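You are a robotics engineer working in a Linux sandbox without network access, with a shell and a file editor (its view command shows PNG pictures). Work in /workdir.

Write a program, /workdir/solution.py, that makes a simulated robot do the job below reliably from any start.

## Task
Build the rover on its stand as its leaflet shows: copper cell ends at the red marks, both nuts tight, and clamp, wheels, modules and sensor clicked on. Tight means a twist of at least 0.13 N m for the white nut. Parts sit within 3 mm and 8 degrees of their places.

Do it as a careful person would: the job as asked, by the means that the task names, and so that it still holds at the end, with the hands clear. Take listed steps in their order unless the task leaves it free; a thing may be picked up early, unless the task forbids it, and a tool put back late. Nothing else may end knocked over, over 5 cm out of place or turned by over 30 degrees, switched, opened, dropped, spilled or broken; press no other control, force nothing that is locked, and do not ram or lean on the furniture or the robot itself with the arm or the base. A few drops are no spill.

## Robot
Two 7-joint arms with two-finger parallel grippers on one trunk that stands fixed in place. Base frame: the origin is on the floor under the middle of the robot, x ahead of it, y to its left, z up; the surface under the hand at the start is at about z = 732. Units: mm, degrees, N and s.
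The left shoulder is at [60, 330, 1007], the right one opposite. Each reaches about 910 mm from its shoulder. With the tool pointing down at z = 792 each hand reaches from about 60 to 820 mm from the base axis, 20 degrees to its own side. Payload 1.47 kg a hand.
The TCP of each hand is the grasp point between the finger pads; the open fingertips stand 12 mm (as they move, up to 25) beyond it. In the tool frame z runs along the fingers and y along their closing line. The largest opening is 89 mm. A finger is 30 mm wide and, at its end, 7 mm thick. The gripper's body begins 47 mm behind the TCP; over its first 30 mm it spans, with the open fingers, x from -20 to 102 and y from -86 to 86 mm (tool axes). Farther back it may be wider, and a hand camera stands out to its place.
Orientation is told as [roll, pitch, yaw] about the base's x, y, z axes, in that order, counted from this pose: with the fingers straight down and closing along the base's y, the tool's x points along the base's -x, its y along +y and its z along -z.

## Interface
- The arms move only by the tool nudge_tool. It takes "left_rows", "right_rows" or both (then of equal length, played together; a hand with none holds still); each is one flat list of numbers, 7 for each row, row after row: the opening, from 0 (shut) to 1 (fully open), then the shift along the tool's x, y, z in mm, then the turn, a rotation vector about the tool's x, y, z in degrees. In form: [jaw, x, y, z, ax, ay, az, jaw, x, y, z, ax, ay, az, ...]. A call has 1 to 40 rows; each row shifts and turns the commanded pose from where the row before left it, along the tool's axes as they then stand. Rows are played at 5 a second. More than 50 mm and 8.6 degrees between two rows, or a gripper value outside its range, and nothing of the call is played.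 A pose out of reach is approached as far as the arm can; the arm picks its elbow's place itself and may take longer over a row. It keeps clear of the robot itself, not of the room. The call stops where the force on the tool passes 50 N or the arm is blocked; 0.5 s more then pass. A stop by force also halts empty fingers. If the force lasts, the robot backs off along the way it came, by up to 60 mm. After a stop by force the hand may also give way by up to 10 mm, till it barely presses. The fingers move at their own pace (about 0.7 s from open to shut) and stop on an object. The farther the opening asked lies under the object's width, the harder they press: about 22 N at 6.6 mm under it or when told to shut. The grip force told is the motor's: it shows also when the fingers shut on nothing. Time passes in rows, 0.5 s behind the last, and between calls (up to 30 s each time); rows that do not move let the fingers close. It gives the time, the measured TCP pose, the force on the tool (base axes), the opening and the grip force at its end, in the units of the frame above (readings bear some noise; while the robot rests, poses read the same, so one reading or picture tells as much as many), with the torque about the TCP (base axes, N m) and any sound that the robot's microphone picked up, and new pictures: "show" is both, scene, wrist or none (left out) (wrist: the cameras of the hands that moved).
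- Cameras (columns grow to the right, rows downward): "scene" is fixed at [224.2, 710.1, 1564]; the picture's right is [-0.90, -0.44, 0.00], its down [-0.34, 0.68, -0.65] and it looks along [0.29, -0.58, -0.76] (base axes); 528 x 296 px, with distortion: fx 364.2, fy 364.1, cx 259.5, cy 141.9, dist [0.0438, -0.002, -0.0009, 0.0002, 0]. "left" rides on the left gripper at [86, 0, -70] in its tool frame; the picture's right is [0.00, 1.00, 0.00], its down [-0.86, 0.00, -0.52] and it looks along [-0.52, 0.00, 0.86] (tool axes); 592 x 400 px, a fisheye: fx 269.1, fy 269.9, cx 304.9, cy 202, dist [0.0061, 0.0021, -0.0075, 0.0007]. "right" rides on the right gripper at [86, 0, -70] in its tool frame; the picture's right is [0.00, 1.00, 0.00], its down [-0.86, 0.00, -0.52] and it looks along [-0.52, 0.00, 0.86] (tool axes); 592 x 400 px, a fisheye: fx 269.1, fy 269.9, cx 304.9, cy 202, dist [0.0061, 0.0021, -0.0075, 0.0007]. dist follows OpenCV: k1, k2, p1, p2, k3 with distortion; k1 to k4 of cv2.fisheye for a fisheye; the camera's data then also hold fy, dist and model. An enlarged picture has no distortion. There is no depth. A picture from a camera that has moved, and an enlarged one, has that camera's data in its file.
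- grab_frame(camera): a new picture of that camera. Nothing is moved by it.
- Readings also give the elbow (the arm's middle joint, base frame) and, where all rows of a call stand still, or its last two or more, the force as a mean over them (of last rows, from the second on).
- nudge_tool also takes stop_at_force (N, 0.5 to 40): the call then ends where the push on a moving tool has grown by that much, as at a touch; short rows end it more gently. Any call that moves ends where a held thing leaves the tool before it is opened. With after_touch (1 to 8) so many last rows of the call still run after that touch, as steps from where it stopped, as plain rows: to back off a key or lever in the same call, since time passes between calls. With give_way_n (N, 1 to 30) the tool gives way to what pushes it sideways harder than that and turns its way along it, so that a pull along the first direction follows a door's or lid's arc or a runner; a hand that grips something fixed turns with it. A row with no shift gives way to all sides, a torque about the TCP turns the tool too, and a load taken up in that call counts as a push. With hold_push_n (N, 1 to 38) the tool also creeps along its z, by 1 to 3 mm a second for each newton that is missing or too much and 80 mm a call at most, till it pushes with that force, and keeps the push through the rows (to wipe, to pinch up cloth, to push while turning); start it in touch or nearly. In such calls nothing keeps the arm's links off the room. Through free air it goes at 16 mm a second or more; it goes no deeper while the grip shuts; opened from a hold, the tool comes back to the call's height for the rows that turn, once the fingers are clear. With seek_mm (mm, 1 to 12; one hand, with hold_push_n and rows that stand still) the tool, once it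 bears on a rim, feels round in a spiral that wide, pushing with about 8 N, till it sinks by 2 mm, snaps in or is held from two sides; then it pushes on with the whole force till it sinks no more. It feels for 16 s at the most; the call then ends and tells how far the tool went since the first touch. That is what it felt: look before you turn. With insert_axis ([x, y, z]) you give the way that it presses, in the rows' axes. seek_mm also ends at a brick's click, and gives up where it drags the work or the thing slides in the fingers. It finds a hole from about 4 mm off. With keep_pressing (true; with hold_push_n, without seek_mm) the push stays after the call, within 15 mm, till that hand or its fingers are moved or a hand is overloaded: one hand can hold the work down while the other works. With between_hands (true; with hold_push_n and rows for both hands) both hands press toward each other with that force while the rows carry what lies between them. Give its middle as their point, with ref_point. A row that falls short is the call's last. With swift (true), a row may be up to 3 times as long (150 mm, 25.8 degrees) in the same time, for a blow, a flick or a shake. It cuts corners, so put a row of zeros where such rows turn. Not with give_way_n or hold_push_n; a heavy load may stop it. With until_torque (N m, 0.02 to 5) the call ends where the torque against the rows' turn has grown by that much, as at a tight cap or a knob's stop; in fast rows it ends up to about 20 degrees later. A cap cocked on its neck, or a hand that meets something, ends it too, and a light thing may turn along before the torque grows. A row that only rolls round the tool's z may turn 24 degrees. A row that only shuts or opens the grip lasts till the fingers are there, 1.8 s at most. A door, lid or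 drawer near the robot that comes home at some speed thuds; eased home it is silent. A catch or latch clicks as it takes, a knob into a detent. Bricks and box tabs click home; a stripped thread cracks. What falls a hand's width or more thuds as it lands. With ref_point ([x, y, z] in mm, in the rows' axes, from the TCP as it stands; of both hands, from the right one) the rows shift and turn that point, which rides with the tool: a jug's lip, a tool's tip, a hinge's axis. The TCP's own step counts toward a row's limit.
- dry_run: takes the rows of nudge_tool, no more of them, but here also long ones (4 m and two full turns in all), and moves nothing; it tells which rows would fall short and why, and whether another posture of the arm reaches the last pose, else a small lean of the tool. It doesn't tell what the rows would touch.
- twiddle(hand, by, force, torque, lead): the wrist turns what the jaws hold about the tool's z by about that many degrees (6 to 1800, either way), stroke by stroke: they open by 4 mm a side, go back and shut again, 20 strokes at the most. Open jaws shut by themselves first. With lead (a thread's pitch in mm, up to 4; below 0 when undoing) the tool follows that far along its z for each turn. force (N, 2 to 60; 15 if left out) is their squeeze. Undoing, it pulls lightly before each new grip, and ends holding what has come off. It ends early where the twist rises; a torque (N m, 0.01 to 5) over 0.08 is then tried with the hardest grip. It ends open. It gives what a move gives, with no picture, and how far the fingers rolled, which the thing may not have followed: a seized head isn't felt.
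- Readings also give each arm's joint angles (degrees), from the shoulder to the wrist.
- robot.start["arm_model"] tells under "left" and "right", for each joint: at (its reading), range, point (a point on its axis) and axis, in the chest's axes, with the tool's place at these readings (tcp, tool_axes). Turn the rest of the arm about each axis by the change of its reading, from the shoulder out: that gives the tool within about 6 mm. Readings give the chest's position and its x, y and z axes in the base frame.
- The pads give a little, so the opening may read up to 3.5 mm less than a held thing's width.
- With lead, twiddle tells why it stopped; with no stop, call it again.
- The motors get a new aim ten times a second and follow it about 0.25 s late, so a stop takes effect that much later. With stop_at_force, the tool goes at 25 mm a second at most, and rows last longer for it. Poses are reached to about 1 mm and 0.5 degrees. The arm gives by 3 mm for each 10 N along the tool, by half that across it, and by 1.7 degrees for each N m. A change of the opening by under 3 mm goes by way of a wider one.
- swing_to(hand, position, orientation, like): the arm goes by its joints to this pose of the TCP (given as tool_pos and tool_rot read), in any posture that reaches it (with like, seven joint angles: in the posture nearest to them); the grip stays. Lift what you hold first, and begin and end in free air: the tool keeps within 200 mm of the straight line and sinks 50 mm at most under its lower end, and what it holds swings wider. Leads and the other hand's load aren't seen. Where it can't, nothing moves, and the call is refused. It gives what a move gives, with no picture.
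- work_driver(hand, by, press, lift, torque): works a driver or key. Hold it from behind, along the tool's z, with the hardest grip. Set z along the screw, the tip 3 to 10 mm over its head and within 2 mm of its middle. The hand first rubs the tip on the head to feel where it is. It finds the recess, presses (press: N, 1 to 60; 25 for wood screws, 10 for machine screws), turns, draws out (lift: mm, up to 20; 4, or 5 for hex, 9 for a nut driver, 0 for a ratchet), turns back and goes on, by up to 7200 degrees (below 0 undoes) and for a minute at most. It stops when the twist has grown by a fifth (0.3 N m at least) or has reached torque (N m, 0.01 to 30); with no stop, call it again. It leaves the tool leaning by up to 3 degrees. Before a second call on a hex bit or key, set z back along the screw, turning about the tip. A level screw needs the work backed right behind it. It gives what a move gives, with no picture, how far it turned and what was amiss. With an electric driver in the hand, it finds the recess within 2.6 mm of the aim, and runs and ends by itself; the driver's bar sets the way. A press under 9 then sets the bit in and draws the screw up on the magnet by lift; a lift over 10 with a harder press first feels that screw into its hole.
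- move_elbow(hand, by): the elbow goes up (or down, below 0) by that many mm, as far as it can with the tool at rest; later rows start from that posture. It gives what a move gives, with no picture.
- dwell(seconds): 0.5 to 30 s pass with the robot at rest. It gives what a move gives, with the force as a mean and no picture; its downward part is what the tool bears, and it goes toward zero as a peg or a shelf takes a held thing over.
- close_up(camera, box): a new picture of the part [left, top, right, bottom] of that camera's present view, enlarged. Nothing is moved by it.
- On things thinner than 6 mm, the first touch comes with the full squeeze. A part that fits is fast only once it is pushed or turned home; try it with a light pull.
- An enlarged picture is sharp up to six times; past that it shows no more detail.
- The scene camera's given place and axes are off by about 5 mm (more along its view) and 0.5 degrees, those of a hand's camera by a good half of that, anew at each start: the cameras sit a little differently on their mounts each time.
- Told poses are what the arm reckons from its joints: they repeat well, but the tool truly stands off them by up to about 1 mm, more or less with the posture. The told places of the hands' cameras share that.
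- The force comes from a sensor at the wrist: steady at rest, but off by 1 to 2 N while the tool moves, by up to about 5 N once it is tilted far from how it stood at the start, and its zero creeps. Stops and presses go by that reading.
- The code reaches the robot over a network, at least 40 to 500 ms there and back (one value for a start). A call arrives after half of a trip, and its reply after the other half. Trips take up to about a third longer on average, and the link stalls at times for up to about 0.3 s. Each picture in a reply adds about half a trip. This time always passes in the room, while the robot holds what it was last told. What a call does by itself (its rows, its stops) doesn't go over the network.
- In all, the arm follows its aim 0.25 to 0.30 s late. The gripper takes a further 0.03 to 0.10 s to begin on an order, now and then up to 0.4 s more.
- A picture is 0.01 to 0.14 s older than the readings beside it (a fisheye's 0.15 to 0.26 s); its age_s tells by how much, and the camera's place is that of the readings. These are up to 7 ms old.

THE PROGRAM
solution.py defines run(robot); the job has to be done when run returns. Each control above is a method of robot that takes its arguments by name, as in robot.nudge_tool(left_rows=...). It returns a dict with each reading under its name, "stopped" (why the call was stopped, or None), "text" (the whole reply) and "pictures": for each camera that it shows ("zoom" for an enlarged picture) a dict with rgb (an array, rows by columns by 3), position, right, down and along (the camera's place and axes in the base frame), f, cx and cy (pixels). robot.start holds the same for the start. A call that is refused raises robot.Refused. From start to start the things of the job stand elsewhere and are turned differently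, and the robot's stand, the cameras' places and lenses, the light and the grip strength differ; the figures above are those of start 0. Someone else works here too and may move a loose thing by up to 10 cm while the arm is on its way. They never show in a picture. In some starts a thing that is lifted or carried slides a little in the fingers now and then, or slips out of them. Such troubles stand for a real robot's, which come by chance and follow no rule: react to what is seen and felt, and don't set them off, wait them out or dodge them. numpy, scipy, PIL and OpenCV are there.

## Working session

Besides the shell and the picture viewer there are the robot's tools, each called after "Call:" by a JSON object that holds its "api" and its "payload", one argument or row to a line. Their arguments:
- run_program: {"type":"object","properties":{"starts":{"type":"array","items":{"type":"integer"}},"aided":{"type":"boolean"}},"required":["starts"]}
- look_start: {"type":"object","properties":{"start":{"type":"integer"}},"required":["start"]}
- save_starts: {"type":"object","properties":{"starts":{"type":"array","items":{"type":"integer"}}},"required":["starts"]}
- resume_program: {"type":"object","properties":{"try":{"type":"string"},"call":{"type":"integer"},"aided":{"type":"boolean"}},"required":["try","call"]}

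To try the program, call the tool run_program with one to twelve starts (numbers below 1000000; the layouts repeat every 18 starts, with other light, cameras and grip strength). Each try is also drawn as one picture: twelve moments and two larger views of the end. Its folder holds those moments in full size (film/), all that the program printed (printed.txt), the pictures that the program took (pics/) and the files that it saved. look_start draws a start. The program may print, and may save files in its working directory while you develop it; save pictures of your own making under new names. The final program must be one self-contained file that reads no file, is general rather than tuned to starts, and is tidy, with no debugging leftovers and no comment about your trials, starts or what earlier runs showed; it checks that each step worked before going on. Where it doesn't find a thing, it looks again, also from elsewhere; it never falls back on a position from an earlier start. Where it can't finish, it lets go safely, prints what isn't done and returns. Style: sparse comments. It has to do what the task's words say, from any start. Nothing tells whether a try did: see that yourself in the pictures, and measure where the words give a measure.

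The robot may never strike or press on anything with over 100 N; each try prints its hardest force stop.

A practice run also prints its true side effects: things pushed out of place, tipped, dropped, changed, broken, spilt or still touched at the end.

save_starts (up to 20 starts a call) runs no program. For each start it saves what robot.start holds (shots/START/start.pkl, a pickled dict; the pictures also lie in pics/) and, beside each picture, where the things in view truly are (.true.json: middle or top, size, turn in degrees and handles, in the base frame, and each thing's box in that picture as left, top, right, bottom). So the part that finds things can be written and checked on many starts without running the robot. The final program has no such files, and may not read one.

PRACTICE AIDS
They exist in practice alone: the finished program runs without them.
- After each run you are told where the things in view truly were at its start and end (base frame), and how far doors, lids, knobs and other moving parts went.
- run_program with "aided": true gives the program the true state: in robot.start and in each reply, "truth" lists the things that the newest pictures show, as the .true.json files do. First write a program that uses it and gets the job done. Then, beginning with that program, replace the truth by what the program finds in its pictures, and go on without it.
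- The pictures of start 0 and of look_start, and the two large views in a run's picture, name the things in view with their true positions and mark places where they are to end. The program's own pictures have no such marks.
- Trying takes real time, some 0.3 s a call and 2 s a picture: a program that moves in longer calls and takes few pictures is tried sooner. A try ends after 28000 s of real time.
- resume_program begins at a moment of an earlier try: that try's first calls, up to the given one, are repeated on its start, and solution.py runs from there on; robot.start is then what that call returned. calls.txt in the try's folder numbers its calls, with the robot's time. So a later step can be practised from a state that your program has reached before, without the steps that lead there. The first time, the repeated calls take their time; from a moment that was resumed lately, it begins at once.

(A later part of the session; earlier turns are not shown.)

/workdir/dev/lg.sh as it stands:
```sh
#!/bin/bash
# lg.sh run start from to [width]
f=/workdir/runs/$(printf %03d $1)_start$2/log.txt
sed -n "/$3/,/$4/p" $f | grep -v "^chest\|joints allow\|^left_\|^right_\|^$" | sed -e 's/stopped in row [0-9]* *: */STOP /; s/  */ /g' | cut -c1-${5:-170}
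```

```bash
cd /workdir && cat src/f_hand.py src/g_room.py dev/wrap.py dev/full.py dev/lib.py dev/t18.py
```

```text
def tip_depth(gap):
    """How far the fingertips stand beyond the TCP at an opening."""
    return np.sqrt(52.5 ** 2 - (gap / 2 - 10) ** 2) - 27.7


def fingers(gap):
    shape, tip, g = Shape(), tip_depth(gap), gap / 2
    for s in (-1, 1):
        shape.box(both(15), (s * g, s * (g + 6.7)), (tip - 38, tip), DARK)
        shape.box(both(8), (s * (g + 6), s * (g + 13.2)), (tip - 40, tip - 8), DARK)
        shape.box(both(12.5), (s * (g + 2), s * (g + 20)), (-75, tip - 39), DARK)
        shape.box(both(8), (s * (g + 15), s * (g + 34)), (-80, tip - 50), DARK)
        shape.box(both(6), (s * (g + 25), s * (g + 52 - 0.11 * gap)), (-90, tip - 60), DARK)
    return shape.box((-22, 27), both(52), (-110, -45), DARK)


@lru_cache(None)
def hand_points(gap):
    """Points on the fingertips and on the rest of the hand, in the tool's frame."""
    boxes = fingers(gap).bounds()
    body = Shape().box((73, 109), both(20), (-98, -62), DARK).box((27, 80), both(15), (-125, -90), DARK)
    body.box((-55, -30), both(14), (-115, -80), DARK).box(both(38), both(42), (-290, -125), DARK)
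    return surface(boxes[0:2] + boxes[5:7], 5.0), surface(boxes[2:5] + boxes[7:] + body.bounds(), 14.0)


class Link:
    """The robot and its latest readings."""

    def __init__(self, robot):
        self.robot, self.readings, self.snaps = robot, dict(robot.start), 0

    def call(self, control, **arguments):
        try:
            reply = getattr(self.robot, control)(**arguments)
        except self.robot.Refused as refusal:
            raise Trouble(f"{control} was refused: {refusal}") from refusal
        if "time_s" in reply:
            self.readings = reply
        self.snaps += any("snap" in line or "click" in line for line in reply["text"].splitlines() if line.startswith("heard"))
        return reply


class Hand:
    """An arm with its gripper and camera. aim is the pose that it was last told to hold.

    bias takes the tool's readings to the frame in which the camera's place is told."""

    def __init__(self, link, name, side):
        self.link, self.name, self.side = link, name, side
        start = link.readings
        chest = frame(start["chest position"], np.array(start["chest axes"]).T)
        self.arm = Kinematics(start["arm_model"][name], chest)
        self.lens = {k: v for k, v in start["pictures"][name].items() if k != "rgb"}
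        self.size = np.array(start["pictures"][name]["rgb"].shape[1::-1])
        self.bias = np.zeros(3)
        self.aim, self.opening = self.pose, OPEN
        self.mount, self.balance, self.chassis = np.eye(4), np.float32([1.04, 1, 0.92]), None

    def reading(self, what):
        return np.array(self.link.readings[f"{self.name}_{what}"], float)

    @property
    def pose(self):
        return frame(self.reading("tool_pos") + self.bias, Rotation.from_euler("xyz", self.reading("tool_rot"), degrees=True).as_matrix() @ DOWN)

    @property
    def gap(self):
        return float(self.reading("finger_gap"))

    def rows(self, path, step):
        rows, here = [], self.aim
        for goal in path:
            shift, swing = goal[:3, 3] - here[:3, 3], turn_of(here[:3, :3].T @ goal[:3, :3])
            n = int(max(1, np.ceil(np.linalg.norm(shift) / step), np.ceil(np.linalg.norm(swing) / 8.0)))
            rows += [[*((here[:3, :3] @ turn(swing * k / n)).T @ shift / n), *(swing / n)] for k in range(n)]
            here = goal
        return rows

    def play(self, rows, **options):
        jaw = float(np.clip(self.opening / OPEN, 0, 1))
        for k in range(0, len(rows), 40):
            flat = [float(v) for row in rows[k:k + 40] for v in (jaw, *row)]
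            reply = self.link.call("nudge_tool", **{self.name + "_rows": flat}, **options)
            if reply["stopped"]:
                break
        if reply["stopped"] or "hold_push_n" in options or "give_way_n" in options:
            self.aim = self.pose
        return reply

    def move(self, *path, step=40.0, **options):
        reply = self.play(self.rows(path, step) + [STILL], **options)
        if not reply["stopped"]:
            self.aim = path[-1]
        return reply

    def reach(self, *path, step=40.0):
        """A move through free air that has to arrive."""
        for _ in range(2):
            stopped = self.move(*path, step=step)["stopped"]
            shift, swing = apart(self.pose, path[-1])
            if shift < 2.5 and swing < 1.2:
                return
            self.aim, path = self.pose, path[-1:]
            if stopped or shift > 15:
                break
        raise Trouble(f"the {self.name} hand did not arrive ({stopped})")

    def set_opening(self, opening):
        self.opening = opening
        return self.play([STILL])

    def press(self, way, force, rows=(STILL,) * 5, **options):
        return self.play(rows, hold_push_n=force, insert_axis=(way @ self.aim[:3, :3]).tolist(), **options)

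    def swing(self, goal):
        angles = Rotation.from_matrix(goal[:3, :3] @ DOWN).as_euler("xyz", degrees=True)
        self.link.call("swing_to", hand=self.name, position=goal[:3, 3].tolist(), orientation=angles.tolist(), like=self.arm.solve(goal)[0][0].tolist())
        self.aim = goal if apart(goal, self.pose)[0] < 2.5 else self.pose

    def sweep(self, start, goal):
        """Poses from start to goal, turning the way round that the wrist allows, and more upright on the way if need be."""
        def bearing(T):
            return heading(T[:3, 3] - 247 * T[:3, 2] - self.arm.shoulder)

        (yaw, tilt), (end_yaw, end_tilt) = split_yaw(start), split_yaw(goal)
        wrist = (self.arm.solve(goal)[0][0, 6] - self.reading("joint angles")[6]) * (self.arm.axes[6] @ self.arm.tool[:3, 2])
        roll = bearing(goal) - bearing(start) - wrist
        by = (end_yaw - yaw - roll + 180) % 360 - 180 + roll
        n = int(max(np.linalg.norm(goal[:3, 3] - start[:3, 3]) / 38, np.hypot(by, np.linalg.norm(end_tilt - tilt)) / 7.5)) + 1

        def path(righting):
            return [frame(start[:3, 3] + s * (goal - start)[:3, 3],
                          turn(Z * (yaw + s * by)) @ turn((tilt + s * (end_tilt - tilt)) * (1 - righting * np.sin(np.pi * s))) @ DOWN)
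                    for s in np.linspace(0, 1, n + 1)]

        return min(map(path, (0, 0.5, 1)), key=lambda poses: np.isinf(self.arm.solve(poses[::2])[1]).sum())

    @property
    def contorted(self):
        """Whether the arm has left the posture that the plans assume."""
        return np.abs(self.reading("joint angles") - self.arm.solve(self.pose)[0][0]).max() > 80

    def view(self, picture):
        told = told_camera(picture)
        view = View(picture, told @ self.mount, self.balance)
        view.told, view.tool = told, told @ inverse(CAMERA)
        view.covers = [(fingers(self.gap), view.tool)]
        return view

    def look(self, points=None):
        """The whole picture, or an enlargement that takes in the points."""
        if points is None:
            view = self.view(self.link.call("grab_frame", camera=self.name)["pictures"][self.name])
        else:
            uv = project(self.lens, self.pose @ CAMERA @ self.mount, np.array(points, float))
            half = np.clip(np.ptp(uv, axis=0).max() / 2 + 4, 42, 160)
            u, v = np.clip((uv.min(0) + uv.max(0)) / 2, half, self.size - 1 - half)
            box = [int(round(c)) for c in (u - half, v - half, u + half, v + half)]
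            view = self.view(self.link.call("close_up", camera=self.name, box=box)["pictures"]["zoom"])
        change = (view.tool - self.pose)[:3, 3]
        self.bias, self.aim = self.bias + change, shifted(self.aim, change)
        return view

    def command(self, view, goal):
        """What to tell the arm so that the tool, placed as in the view, comes to the goal."""
        return moved(self.aim, twist_between(view.tool, goal))


def sighting(target, yaw, lean, distance):
    """A tool pose whose camera looks at the target from a distance."""
    axes = hand_axes(yaw, lean)
    return frame(target - distance * axes @ CAMERA[:3, 2] - axes @ CAMERA[:3, 3], axes)


# ---------------------------------------------------------------- what stands on the table

def convex(mask):
    hull = cv2.convexHull(cv2.findNonZero(np.uint8(mask)))
    return cv2.fillConvexPoly(np.zeros(mask.shape, np.uint8), hull, 1) > 0


def largest(mask):
    labels, _ = ndimage.label(ndimage.binary_opening(mask, iterations=2))
    return labels == np.argmax(np.bincount(labels.ravel())[1:]) + 1


class Room:
    """The table round the chassis: where the mat is bare, and how high the things off the mat may stand.

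    Behind the mat they lean back like the leaflet; beside it they count as tall as a bottle."""

    STEP = 2.0

    def __init__(self, plan):
        self.points, self.floor = plan.points, plan.points[0, 0, 2]
        self.mat = convex(largest(plan.tints[MAT] > 0.5))
        self.bare = ndimage.binary_closing(plan.tints[MAT] > 0.5) & self.mat
        top = plan.tints[TABLE] > 0.5
        runs = [ndimage.label(top.mean(axis) > 0.15)[0] for axis in (1, 0)]
        self.table = np.outer(*(run == run[len(run) // 2] for run in runs))
        wood = top & (plan.tints[MAT] < 0.5)
        foreign = ndimage.binary_erosion(self.table, iterations=5) & ~wood & ~ndimage.binary_dilation(self.mat, iterations=2)
        foreign = ndimage.binary_opening(foreign, iterations=2)
        behind = self.points[..., 0] > self.points[self.mat][:, 0].max() + 10
        slope = 15 + 1.9 * self.STEP * ndimage.distance_transform_edt(ndimage.binary_closing(foreign, iterations=3))
        self.heights = np.float32(np.where(behind, slope, 95) * foreign)

    def cells(self, points):
        index = np.rint((points[..., :2] - self.points[0, 0, :2]) / self.STEP).astype(int)
        return tuple(np.clip(index[..., k], 0, self.mat.shape[k] - 1) for k in (0, 1))

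    def draw(self, shape, pose):
        """The grid window under a shape, and the shape's height in it."""
        window = tuple(slice(max(i.min() - 7, 0), i.max() + 8) for i in self.cells(apply(pose, shape.corners())))
        points, back = self.points[window].reshape(-1, 3), inverse(pose)
        first = shape.cast(apply(back, points + 400 * Z), apply(back, points), 0.5)[0]
        return window, np.maximum(400 * (1 - first), 0).reshape(self.mat[window].shape)

    def forget(self, shape, pose, bare):
        """Takes a known thing out of what was seen, so that it counts no more once it has been moved."""
        window, heights = self.draw(shape, pose)
        under = ndimage.binary_dilation(heights > 0, iterations=5)
        self.heights[window][under] = 0
        if bare:
            self.bare[window] |= under & self.mat[window]


class Obstacles:
    """Height maps of the room and some shapes, widened by a tight, a near and a far margin."""

    def __init__(self, room, things):
        self.room, heights = room, room.heights.copy()
        for shape, pose in things:
            window, top = room.draw(shape, pose)
            heights[window] = np.maximum(heights[window], top)
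        rough = np.maximum(heights, np.float32(room.mat & ~room.bare) * 9)
        self.tight, self.near, self.far = (room.floor + cv2.dilate(source, cv2.getStructuringElement(cv2.MORPH_ELLIPSE, (n, n)))
                                           for source, n in ((heights, 3), (rough, 7), (rough, 17)))

    def gaps(self, poses, points, *maps):
        poses = np.float32(poses).reshape(-1, 4, 4)
        placed = np.float32(points) @ poses[:, :3, :3].transpose(0, 2, 1) + poses[:, None, :3, 3]
        cells = self.room.cells(placed)
        return [(placed[..., 2] - heights[cells]).min(1) for heights in maps]

    def cost(self, poses, gap):
        """How cramped the hand is at each pose; infinite where it would touch."""
        tips, body = hand_points(round(gap))
        tight, near = self.gaps(poses, tips, self.tight, self.near)
        close, far = self.gaps(poses, body, self.near, self.far)
        return np.where((tight > 0.3) & (close > 3), ramp(near, 0.3, -3) + 1.5 * ramp(far, 15, -5), np.inf)

    def clear(self, poses, gap, load):
        return self.gaps(poses, np.vstack([*hand_points(round(gap)), load]), self.far)[0].min() > 10

# ======== DEV ONLY ========
import os, time, pickle, re, traceback, resource
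np.set_printoptions(precision=2,suppress=True,linewidth=200)
_LOG=open('log.txt','w'); _S={'t':0,'n':0,'calls':0,'pics':0}
def log(*a): print('%6.1f'%_S['t'],*a,file=_LOG,flush=True)
def _draw(view,items,name,step=0.8,size=560):
    im=(255*np.clip(view.image/np.percentile(view.image,99.5),0,1)**0.7).astype(np.uint8)[:,:,::-1].copy()
    for k,(s,T) in enumerate(items):
        p,t,n=visible_edges(s,T,view,step,[it for j,it in enumerate(items) if j!=k])
        for u,v in view.project(p): cv2.circle(im,(int(round(u*16)),int(round(v*16))),10,(0,255,0),-1,cv2.LINE_AA,4)
    _S['n']+=1; cv2.putText(im,'%d %s'%(_S['n'],name),(3,18),0,0.6,(0,255,255),2)
    cv2.imwrite('v%03d.jpg'%_S['n'],im,[cv2.IMWRITE_JPEG_QUALITY,88]); return 'v%03d'%_S['n']
def _keep(view,**more):
    pickle.dump(dict(lens=view.lens,rgb=view.rgb,camera=view.camera,tool=view.tool,gap=view.gap,balance=view.balance,**more),open('v%03d.pkl'%_S['n'],'wb'))
def _wrap(cls,name):
    old=getattr(cls,name)
    def deco(f): setattr(cls,name,lambda self,*a,**k: f(old,self,*a,**k))
    return deco
def _names(things):
    nm={id(k.shape):k.name for k in KINDS}
    return [(nm.get(id(s),'chassis'),T) for s,T in things]
@_wrap(Hand,'view')
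def _(old,self,picture):
    v=old(self,picture); v.rgb=picture['rgb']; v.gap=self.gap; v.balance=self.balance; return v
@_wrap(Link,'call')
def _(old,self,control,**k):
    r=old(self,control,**k); _S['calls']+=1; _S['t']=r.get('time_s',_S['t'])
    o=' '.join('%s=%s'%(a[:5],b) for a,b in k.items() if not a.endswith('_rows') and a not in('position','orientation','like','box','camera','insert_axis'))
    if control not in('close_up','grab_frame'):
        h='left' if 'left_rows' in k or k.get('hand')=='left' else 'right'
        extra=[l for l in r['text'].split('\n') if not re.match(r'(left_|right_|chest|time_s|\w+ joints allow)',l) and l.strip()]
        if o or r['stopped'] or VERBOSE: log('   #%d'%_S['calls'],control[:5],o,np.array(r[h+'_tool_pos']),'F',np.array(r[h+'_force']),'gap',r[h+'_finger_gap'],'|',re.sub(r'; the commanded pose.*|the force on the tool changed by|as much as was|\(\w+ hand\)','',' / '.join(extra))[:400])
    return r
def _rel(A,B):
    D=inverse(A)@B; return np.r_[D[:3,3],turn_of(D[:3,:3])]
_F=[]; _fit=Fit.__init__
def _finit(self,*a,**k): _fit(self,*a,**k); _F.append(self); del _F[:-6]
Fit.__init__=_finit
def _qs(n): return [round(float(f.quality),2) for f in _F[-n:]]
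@_wrap(Bench,'get_bearings')
def _(old,self,pose):
    old(self,pose); h=self.hand; log('bearings',h.name,'mount',_rel(np.eye(4),h.mount),'chassis',h.chassis[:3,3],turn_of(h.chassis[:3,:3]),h.balance)
@_wrap(Bench,'search')
def _(old,self,*a,**k):
    n=list(self.parts); r=old(self,*a,**k); log('search',[(p.kind.name,*p.middle.round().astype(int).tolist()) for p in self.parts if p not in n]); return r
@_wrap(Bench,'inspect')
def _(old,self,part,*a):
    before=part.pose; look=self.hand.look; seen=[]
    self.hand.look=lambda *a: seen.append(look(*a)) or seen[-1]
    try: old(self,part,*a)
    finally:
        del self.hand.look
        if seen: log('inspect',part.kind.name,part.middle,'up',part.pose[2,:3],'moved',np.round(apart(before,part.pose),1),_qs(2),_draw(seen[-1],[(part.kind.shape,part.pose)],'inspect')); _keep(seen[-1],kind=part.kind.name,pose=before,others=_names(self.neighbours(part)))
@_wrap(Handler,'confirm')
def _(old,self,part,pose,view,others):
    new=pose
    try: new=old(self,part,pose,view,others); return new
    finally: log('confirm',_rel(pose,new),_qs(3),_draw(view,[(part.kind.shape,new)],'confirm')); _keep(view,kind=part.kind.name,pose=pose,others=_names(others))
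@_wrap(Handler,'pick')
def _(old,self,part,g):
    lean=lambda T:round(np.degrees(np.arctan2(T[2,0],-T[2,2])))
    log('PICK #%d'%_S['calls'],part.kind.name,g.hand.name,'cost %.1f w %.0f open %.0f lean'%(g.cost,g.width,g.opening),lean(g.pose@g.grip),'' if g.goal is None else ('to',lean(g.goal@g.grip),g.goal[:3,3].round()))
    old(self,part,g); log('  picked gap',self.hand.gap,'force',self.hand.reading('grasp_force'))
@_wrap(Handler,'sight_held')
def _(old,self,view):
    g=self.grip; kind=self.held.kind
    try: return old(self,view)
    finally: log('held',_rel(g,self.grip),_qs(2),_draw(view,[(kind.shape,view.tool@inverse(self.grip))],'held')); _keep(view,kind=kind.name,pose=view.tool@inverse(g),others=_names(self.assembly()))
@_wrap(Handler,'base_fit')
def _(old,self,job,view):
    seat=old(self,job,view); base=seat@inverse(job.seat)
    log('base',_rel(self.seat_of(job)@inverse(job.seat),base),_qs(1),_draw(view,[(job.base.kind.shape if job.base else CHASSIS,base)],'base')); return seat
@_wrap(Handler,'line_up')
def _(old,self,view,goal,way):
    c=_S['calls']; old(self,view,goal,way); log('lined',twist_between(self.hand.pose,goal),_S['calls']-c,'goal',goal[:3,3])
@_wrap(Handler,'push_home')
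def _(old,self,job,goal,way):
    r=old(self,job,goal,way); C=inverse(self.chassis); log('PUSHED' if r else 'NOT HOME',twist_between(C@goal,C@self.hand.pose)); return r
@_wrap(Handler,'sight_seated')
def _(old,self,job,part):
    base=self.base_fit; seen=[]
    self.base_fit=lambda *a: seen.append(base(*a)) or seen[-1]
    r=old(self,job,part); del self.base_fit; C=inverse(self.chassis); M=frame(part.kind.middle)
    log('SEATED' if r else 'NOT SEATED',job.name,twist_between(C@seen[-1]@M,C@part.pose@M),_qs(1),_draw(part.view,[(part.kind.shape,part.pose)],'verify')); _keep(part.view,kind=part.kind.name,pose=self.seat_of(job),others=_names(self.assembly())); return r
@_wrap(Bench,'identify')
def _(old,self,part):
    look=Hand.look; seen=[]; before=part.pose
    Hand.look=lambda *a: seen.append(look(*a)) or seen[-1]
    try: r=old(self,part)
    finally: Hand.look=look
    for v in seen: n=_draw(v,[(part.kind.shape,part.pose)],'identify'); _keep(v,kind=part.kind.name,pose=before,others=_names(self.neighbours(part)))
    log('IDENTIFY',r,part.kind.name,part.middle,'up',part.pose[2,:3],n); return r
@_wrap(Bench,'find')
def _(old,self,kind,views):
    for v in views: n=_draw(v,[],'find'); _keep(v,kind=kind.name,pose=np.eye(4),others=_names(self.things()))
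    log('FIND',kind.name,n); return old(self,kind,views)
_redness=redness
def redness(*a): r=_redness(*a); log('red %.2f'%r); return r
@_wrap(Builder,'do')
def _(old,self,job):
    save_state(self,_S['jobs'](),_S['calls']); log('=====',job.name,'#%d'%_S['calls'],'cpu %.0f'%time.process_time(),'rss',resource.getrusage(0).ru_maxrss//1000); return old(self,job)
_print=print
def print(*a,**k):
    if 'file' not in k: log('PRINT',*a)
    _print(*a,**k)
_leaflet=leaflet
def leaflet():
    jobs=_leaflet(); _S['jobs']=lambda: jobs; return jobs
def _known():
    k={n:v for n,v in globals().items() if isinstance(v,(Kind,Shape)) or (isinstance(v,type) and v.__module__==Bench.__module__)}
    k.update({'shape '+x.name:x.shape for x in KINDS}); return k
def save_state(b,jobs,name):
    ids={id(v):n for n,v in _known().items()}; ids[id(b.link.robot)]='robot'
    class P(pickle.Pickler):
        def persistent_id(self,o): return 'none' if isinstance(o,View) else ids.get(id(o))
    r=b.link.readings; b.link.readings={k:v for k,v in r.items() if k!='pictures'}
    import gzip
    with gzip.open('state_%s.gz'%name,'wb',1) as f: P(f).dump((b,[(j.part,j.seat) for j in jobs],{k:v for k,v in _S.items() if k!="jobs"}))
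    b.link.readings=r
def load_state(robot,path,jobs):
    import gzip
    k=_known(); k['robot']=robot; k['none']=None
    class U(pickle.Unpickler):
        def persistent_load(self,n): return k[n]
    b,parts,s=U(gzip.open(path,'rb')).load(); _S.update(s)
    for j,p in zip(jobs,parts): j.part,j.seat=p
    return b
@_wrap(Hand,'reach')
def _(old,self,*path,**k):
    try: return old(self,*path,**k)
    except Trouble:
        log('REACH',twist_between(self.pose,path[-1]),path[-1][:3,3],self.reading('joint angles'),self.arm.solve(path[-1]),self.link.readings['text'][-300:]); raise
_run=run
def run(robot):
    try: main(robot)
    except Exception: log(traceback.format_exc()); print('CRASH',traceback.format_exc()[-300:])
VERBOSE=False
def main(robot):
    _run(robot); print('t',_S['t'],'calls',_S['calls'],'cpu %.0f'%time.process_time())
import pickle, sys, time, glob, os
os.environ['OMP_NUM_THREADS']='1'
for f in sorted(glob.glob('/workdir/src/*.py')): exec(compile(open(f).read(),f,'exec'))
np.set_printoptions(precision=2,suppress=True,linewidth=170)
def L(f): return pickle.load(open(f,'rb'))
STARTS=(1,3,4,5,7,8,13,14,15,17)
def D(s): return L(f'/workdir/runs/007_start{s}/data.pkl')
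def mkview(p,mount=np.eye(4)):
    told=told_camera(p); v=View(p,told@mount); v.told=told; v.tool=told@inverse(CAMERA)
    if 'gap' in p: v.covers=[(fingers(p['gap']),v.tool)]
    return v
def draw(view, items, name=None, step=0.7,size=None):
    im=(255*np.clip(view.image/np.percentile(view.image,99.5),0,1)**0.7).astype(np.uint8)[:,:,::-1].copy()
    for k,(s,T) in enumerate(items):
        p,t,n=visible_edges(s,T,view,step,[it for j,it in enumerate(items) if j!=k])
        for u,v in view.project(p): cv2.circle(im,(int(round(u*16)),int(round(v*16))),10,(0,255,0),-1,cv2.LINE_AA,4)
    if size: im=cv2.resize(im,None,fx=size/im.shape[1],fy=size/im.shape[1],interpolation=cv2.INTER_AREA)
    if name: cv2.imwrite(name,im)
    return im
def montage(ims,cols,name='/tmp/a.png'):
    ims=list(ims); H=max(i.shape[0] for i in ims); W=max(i.shape[1] for i in ims)
    ims=[cv2.copyMakeBorder(i,0,H-i.shape[0],0,W-i.shape[1],0) for i in ims]
    while len(ims)%cols: ims.append(ims[0]*0)
    cv2.imwrite(name,np.vstack([np.hstack(ims[i:i+cols]) for i in range(0,len(ims),cols)]))
def label(im,t): cv2.putText(im,str(t),(3,14),0,0.45,(0,255,255),1); return im
NAMES={'gear motor':'motor','battery holder':'holder','dry cell':'cell','deck board':'deck','motor clamp':'clamp','rover wheel':'wheel','white nut':'nut','driver module':'driver','controller module':'controller','range sensor':'sensor'}
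SH={k.name:k.shape for k in KINDS}; KD={k.name:k for k in KINDS}
def truth_pose(t):
    k=NAMES[t['name']]; lo,hi=SH[k].extent()
    return frame(t['centre'],turn(Z*t['yaw']))@frame(-(lo+hi)/2)
BAL=np.float32([1.04,1,0.92])
def balance_of(p,mount,C):
    v=View(p,told_camera(p)@mount,BAL); a=np.radians(np.arange(0,360,2))
    P=C+np.stack([np.outer([75,85,95,105],np.cos(a)),np.outer([120,130,140,150],np.sin(a)),np.full((4,180),-26.)],-1)
    c=v.sample(P)[v.shows(P)]; c=c[classify(c)[TABLE]>.3]; c=np.median(c/c[:,1:2],0)/MAT_COLOUR
    return np.float32(BAL*c/c[1])
def mkview(p,mount=np.eye(4),bal=BAL):
    told=told_camera(p); v=View(p,told@mount,bal); v.told=told; v.tool=told@inverse(CAMERA)
    if 'gap' in p: v.covers=[(fingers(p['gap']),v.tool)]
    return v
PAL=np.float32([(120,130,130),(90,130,170),(0,0,0),(255,255,255),(160,120,120),(0,120,255),(0,80,160),(0,0,255),(0,255,255),(0,200,0),(200,200,0),(255,60,0),(255,0,160)])
def paint(t):
    t=t*np.float32([1,.8,1,1,.35,1,.99,1,1,1,1,1,1]).reshape(-1,*[1]*(t.ndim-1))
    return np.uint8(np.where(t.max(0)[...,None]>.3,PAL[t.argmax(0)],(80,0,80)))
class Rb: pass
def state(path):
    if 'load_state' not in globals():
        src=open('/workdir/dev/wrap.py').read(); exec('import pickle\n_S={}\n'+src[src.index('def _known'):src.index("@_wrap(Hand,'reach')")],globals())
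    jobs=leaflet(); return load_state(Rb(),path,jobs),jobs
def kept(path):
    d=L(path); v=View(dict(d['lens'],rgb=d['rgb']),d['camera'],d['balance']); v.tool=d['tool']; v.covers=[(fingers(d['gap']),v.tool)]
    return v,KD[d['kind']],d['pose'],[(SH.get(n,CHASSIS),T) for n,T in d['others']]
exec(open('/workdir/dev/lib.py').read())
def spoked(pose,view):
    eye=apply(inverse(pose),view.eye); z=16*(eye[2]>8); a=np.radians(np.arange(0,360,3))
    ring=apply(pose,np.stack(np.broadcast_arrays(np.outer([9,11,13,15],np.cos(a)),np.outer([9,11,13,15],np.sin(a)),z),-1))
    l=view.sample(ring).mean(2); F=np.abs(np.fft.rfft(l/l.mean(),axis=1)).mean(0)/60
    return z,abs(unit(eye-(0,0,z))[2]).round(2),F[[6,12,18]].round(3),F[[5,7,11,13,17,19]].mean().round(3)
for n in (22,23,24,25,26,27,30,31,32,33,34,35):
    v,k,p,o=kept('runs/010_start8/v%03d.pkl'%n); f=fit_near(k,p,v,[]); f=fit_near(k,f.pose,v,[]); print(n,round(f.quality,2),spoked(f.pose,v),twist_between(inverse(v.tool)@p,inverse(v.tool)@f.pose))
im=draw(v,[],size=600); montage([im,draw(v,[(k.shape,f.pose)],size=600)],2)
```

```bash
cd /workdir && dev/lg.sh 014 8 "===== left wheel" "===== zzz" 220 | head -70; cat dev/m.py
```

```text
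import sys,cv2,numpy as np
cols,size=int(sys.argv[1]),int(sys.argv[2]); ims=[]; d=''
for a in sys.argv[3:]:
    if ':' in a: d,a=a.split(':'); d='runs/%03d_start%s/'%(int(d.split('_')[0]),d.split('_')[1])
    f=d+'v%03d.jpg'%int(a) if a.isdigit() else d+'pics/%03d_zoom.png'%int(a[1:]) if a[0]=='z' and a[1:].isdigit() else a
    im=cv2.imread(f); s=size/max(im.shape[:2]); im=cv2.resize(im,None,fx=s,fy=s,interpolation=cv2.INTER_AREA)
    ims.append(cv2.copyMakeBorder(im,0,size-im.shape[0],0,size-im.shape[1],0))
while len(ims)%cols: ims.append(ims[0]*0)
cv2.imwrite('/tmp/a.png',np.vstack([np.hstack(ims[i:i+cols]) for i in range(0,len(ims),cols)]))
```

```bash
cd /workdir && cat dev/lg.sh; dev/lg.sh 14 8 "===== left wheel" "===== zzz" 220 | head -60; ls runs | tail -5
```

```text
#!/bin/bash
# lg.sh run start from to [width]
f=/workdir/runs/$(printf %03d $1)_start$2/log.txt
sed -n "/$3/,/$4/p" $f | grep -v "^chest\|joints allow\|^left_\|^right_\|^$" | sed -e 's/stopped in row [0-9]* *: */STOP /; s/  */ /g' | cut -c1-${5:-170}
 330.4 ===== left wheel #147 cpu 30 rss 339
 337.6 inspect wheel [568.9 193.38 740.25] up [ 0. 0. -1.] moved [ 16. 180.] [0.88, 0.89] v029
 337.6 PICK #149 wheel left cost 4.2 w 56 open 69 lean 60 ('to', -30, array([581., 199., 760.]))
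 343.4 confirm [ 0.21 -0.41 -0.02 0. -0.01 0. ] [0.83, 0.77, 0.84] v030
 348.1 #153 nudge stop_=5 [574.9 201.4 757.4] F [-0.2 0.7 0.5] gap 69.5 | 
 351.4 picked gap 54.3 force 19.4
 360.4 held [ 0.38 -0.06 -0.14 0.01 0.14 0.02] [0.74, 0.74] v031
 364.9 #159 nudge stop_=3 [581. 209. 769.6] F [0. 0.3 0.7] gap 54.3 | STOP asked
 375.7 inspect wheel [580.8 192.4 760.2] up [ 1. -0. 0.] moved [ 15.3 179.7] [0.63, 0.65] v032
 375.7 PICK #163 wheel left cost 0.0 w 56 open 69 lean 0 
 382.3 confirm [ 0.23 0.02 -0.61 -0.18 0. 0. ] [0.73, 0.65, 0.74] v033
 387.4 #167 nudge stop_=5 [580.9 197.3 775.4] F [0. 0.7 0.4] gap 68.4 | 
 391.2 picked gap 54.0 force 23.8
 395.8 held [ 0.24 0.04 0.15 0. -0.2 0.13] [0.74, 0.75] v034
 395.8 base [ 0.17 -0.08 0.02 0. 0. -0.26] [0.74] v035
 397.9 lined [-0.95 0.19 -0.21 -0.05 -0.09 0.03] 1 goal [676.48 21.81 783.86]
 401.4 #173 nudge stop_=5 [662.3 22. 784.3] F [0.4 0.6 0. ] gap 54.0 | 
 403.3 #174 nudge hold_=8 [659.3 22.6 784.9] F [ 7.7 -1.2 -2.3] gap 54.0 | heard: snap
 403.3 PUSHED [-1.09 -3.85 0.78 0.51 -0.06 0.37]
 408.6 base [ 0.39 -1. 0.07 -0. -0. 0.75] [0.72] v036
 408.6 SEATED left wheel [ 0.21 -0.26 -0.3 -0.02 -0. -1.1 ] [0.72] v037
 408.6 ===== right wheel #178 cpu 37 rss 339
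 415.0 inspect wheel [471.85 176.97 740.22] up [-0. -0. -1.] moved [ 16.3 180. ] [0.86, 0.87] v038
 415.0 PICK #180 wheel left cost 4.4 w 56 open 69 lean -30 ('to', 60, array([565., 178., 760.]))
 423.4 confirm [-0.72 0.07 -0.01 -0.02 -0.04 0. ] [0.88, 0.72, 0.89] v039
 428.0 #184 nudge stop_=5 [472.1 176.9 761.1] F [0.2 0.6 0.1] gap 68.8 | 
 431.2 picked gap 55.3 force 20.2
 435.6 held [-0.27 -0.14 -0.55 0.01 -0.16 -0. ] [0.82, 0.82] v040
 440.1 #190 nudge stop_=3 [571.9 189.7 759.6] F [-0.3 0.4 0.3] gap 55.3 | 
 454.9 inspect wheel [561.72 170.95 760.17] up [1. 0. 0.] moved [1.5 0.3] [0.74, 0.75] v041
 454.9 PICK #195 wheel left cost 0.0 w 56 open 69 lean 0 
 458.8 confirm [-0.16 0.02 0.39 -0.08 0.1 0. ] [0.74, 0.67, 0.76] v042
 463.9 #199 nudge stop_=5 [557.8 164.3 775.4] F [-0.1 0.3 0.2] gap 68.8 | 
 467.7 picked gap 54.0 force 23.2
 471.3 held [-0.07 0.09 -0.49 0. 0.14 -0.27] [0.64, 0.64] v043
 471.3 base [ 0.48 -1.13 0.02 -0. -0. 0.73] [0.72] v044
 473.3 lined [ 0.02 -0.18 -0.06 0.26 -0.13 0.21] 1 goal [523.94 21.16 784.8 ]
 476.0 #205 nudge stop_=5 [530.1 21.7 785.3] F [-0.5 0.4 -0.1] gap 54.0 | STOP asked
 493.5 #206 nudge hold_=9 seek_=3 [531.4 20.6 784.3] F [-6.7 -1. -0.3] gap 54.0 | the left tool went since the first touch: [0.7, -0.2, -0.3]
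 495.5 #207 nudge hold_=8 [531.6 21.2 784.4] F [-8.3 0.1 0.6] gap 54.0 | 
 497.4 #208 nudge hold_=16 [531.8 21.1 783.5] F [-15.9 2. 2.9] gap 54.0 | 
 499.3 #209 nudge hold_=25 [532.4 19.9 781.9] F [-25.3 3.8 5.3] gap 54.0 | 
 499.3 NOT HOME [ 0.91 -4.31 -3.42 -1.66 1.93 -0.64]
 501.3 REACH [-14.38 -3.68 -3.76 0.73 1.48 -0.48] [519.94 21.16 784.81] [ 21.5 30.8 12.5 107.2 -10. 41.4 41. ] (array([[ 33.94, 29.94, -0.03, 108.17, -0.08, 41.89, 34.87]]), array([0.])) right_grasp_force: 0.1
heard: pop
 501.3 PRINT right wheel: the left hand did not arrive (None)
 513.6 #216 nudge stop_=3 [541.5 123. 775.1] F [ 0.1 0.4 -0.1] gap 54.0 | 
 519.5 inspect wheel [541.49 132.07 760.18] up [1. 0. 0.] moved [1.3 1.4] [0.74, 0.74] v045
 519.5 PICK #220 wheel left cost 0.0 w 56 open 69 lean 0 
 523.1 confirm [ 0.08 -0.03 -0.3 -0.04 0.02 0. ] [0.76, 0.69, 0.76] v046
 528.2 #224 nudge stop_=5 [541.7 124. 774.4] F [0.1 0.5 0.3] gap 68.8 | 
 532.0 picked gap 54.0 force 24.0
 536.4 held [-0.22 -0.04 -1.56 -0. 0.14 0.07] [0.67, 0.69] v047
 536.4 base [ 0.44 0.26 0.05 0. 0. -0.67] [0.62] v048
 539.9 lined [ 0.06 -0.08 -0.14 -0.05 -0.04 0.38] 2 goal [526.34 22.85 784.72]
 543.0 #231 nudge stop_=5 [535.2 22.7 784.4] F [-1.2 0.2 0.2] gap 54.0 | STOP asked
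 546.5 #232 nudge hold_=9 seek_=3 [542.5 24.3 787. ] F [-1.5 0.9 0.6] gap 54.0 | the left tool went since the first touch: [6.4, 1.8, 2.6] / STOP it sank and bears again, or is held from two sides
 548.4 #233 nudge hold_=8 [542.8 24.1 786.8] F [-8.2 3.2 3.4] gap 54.0 | 
 550.4 #234 nudge hold_=16 [543.2 23.9 786.6] F [-15.6 5.1 6.5] gap 54.0 | 
 552.3 #235 nudge hold_=25 [543.7 23.4 786.4] F [-24.4 7.7 10. ] gap 54.0 | 
013_start8
014_start13
014_start14
014_start3
014_start8
```

```bash
cd /workdir && python3 dev/m.py 4 380 14_8:29 31 32 34 38 40 41 43 44 45 47 48
```

```text
(no output)
```

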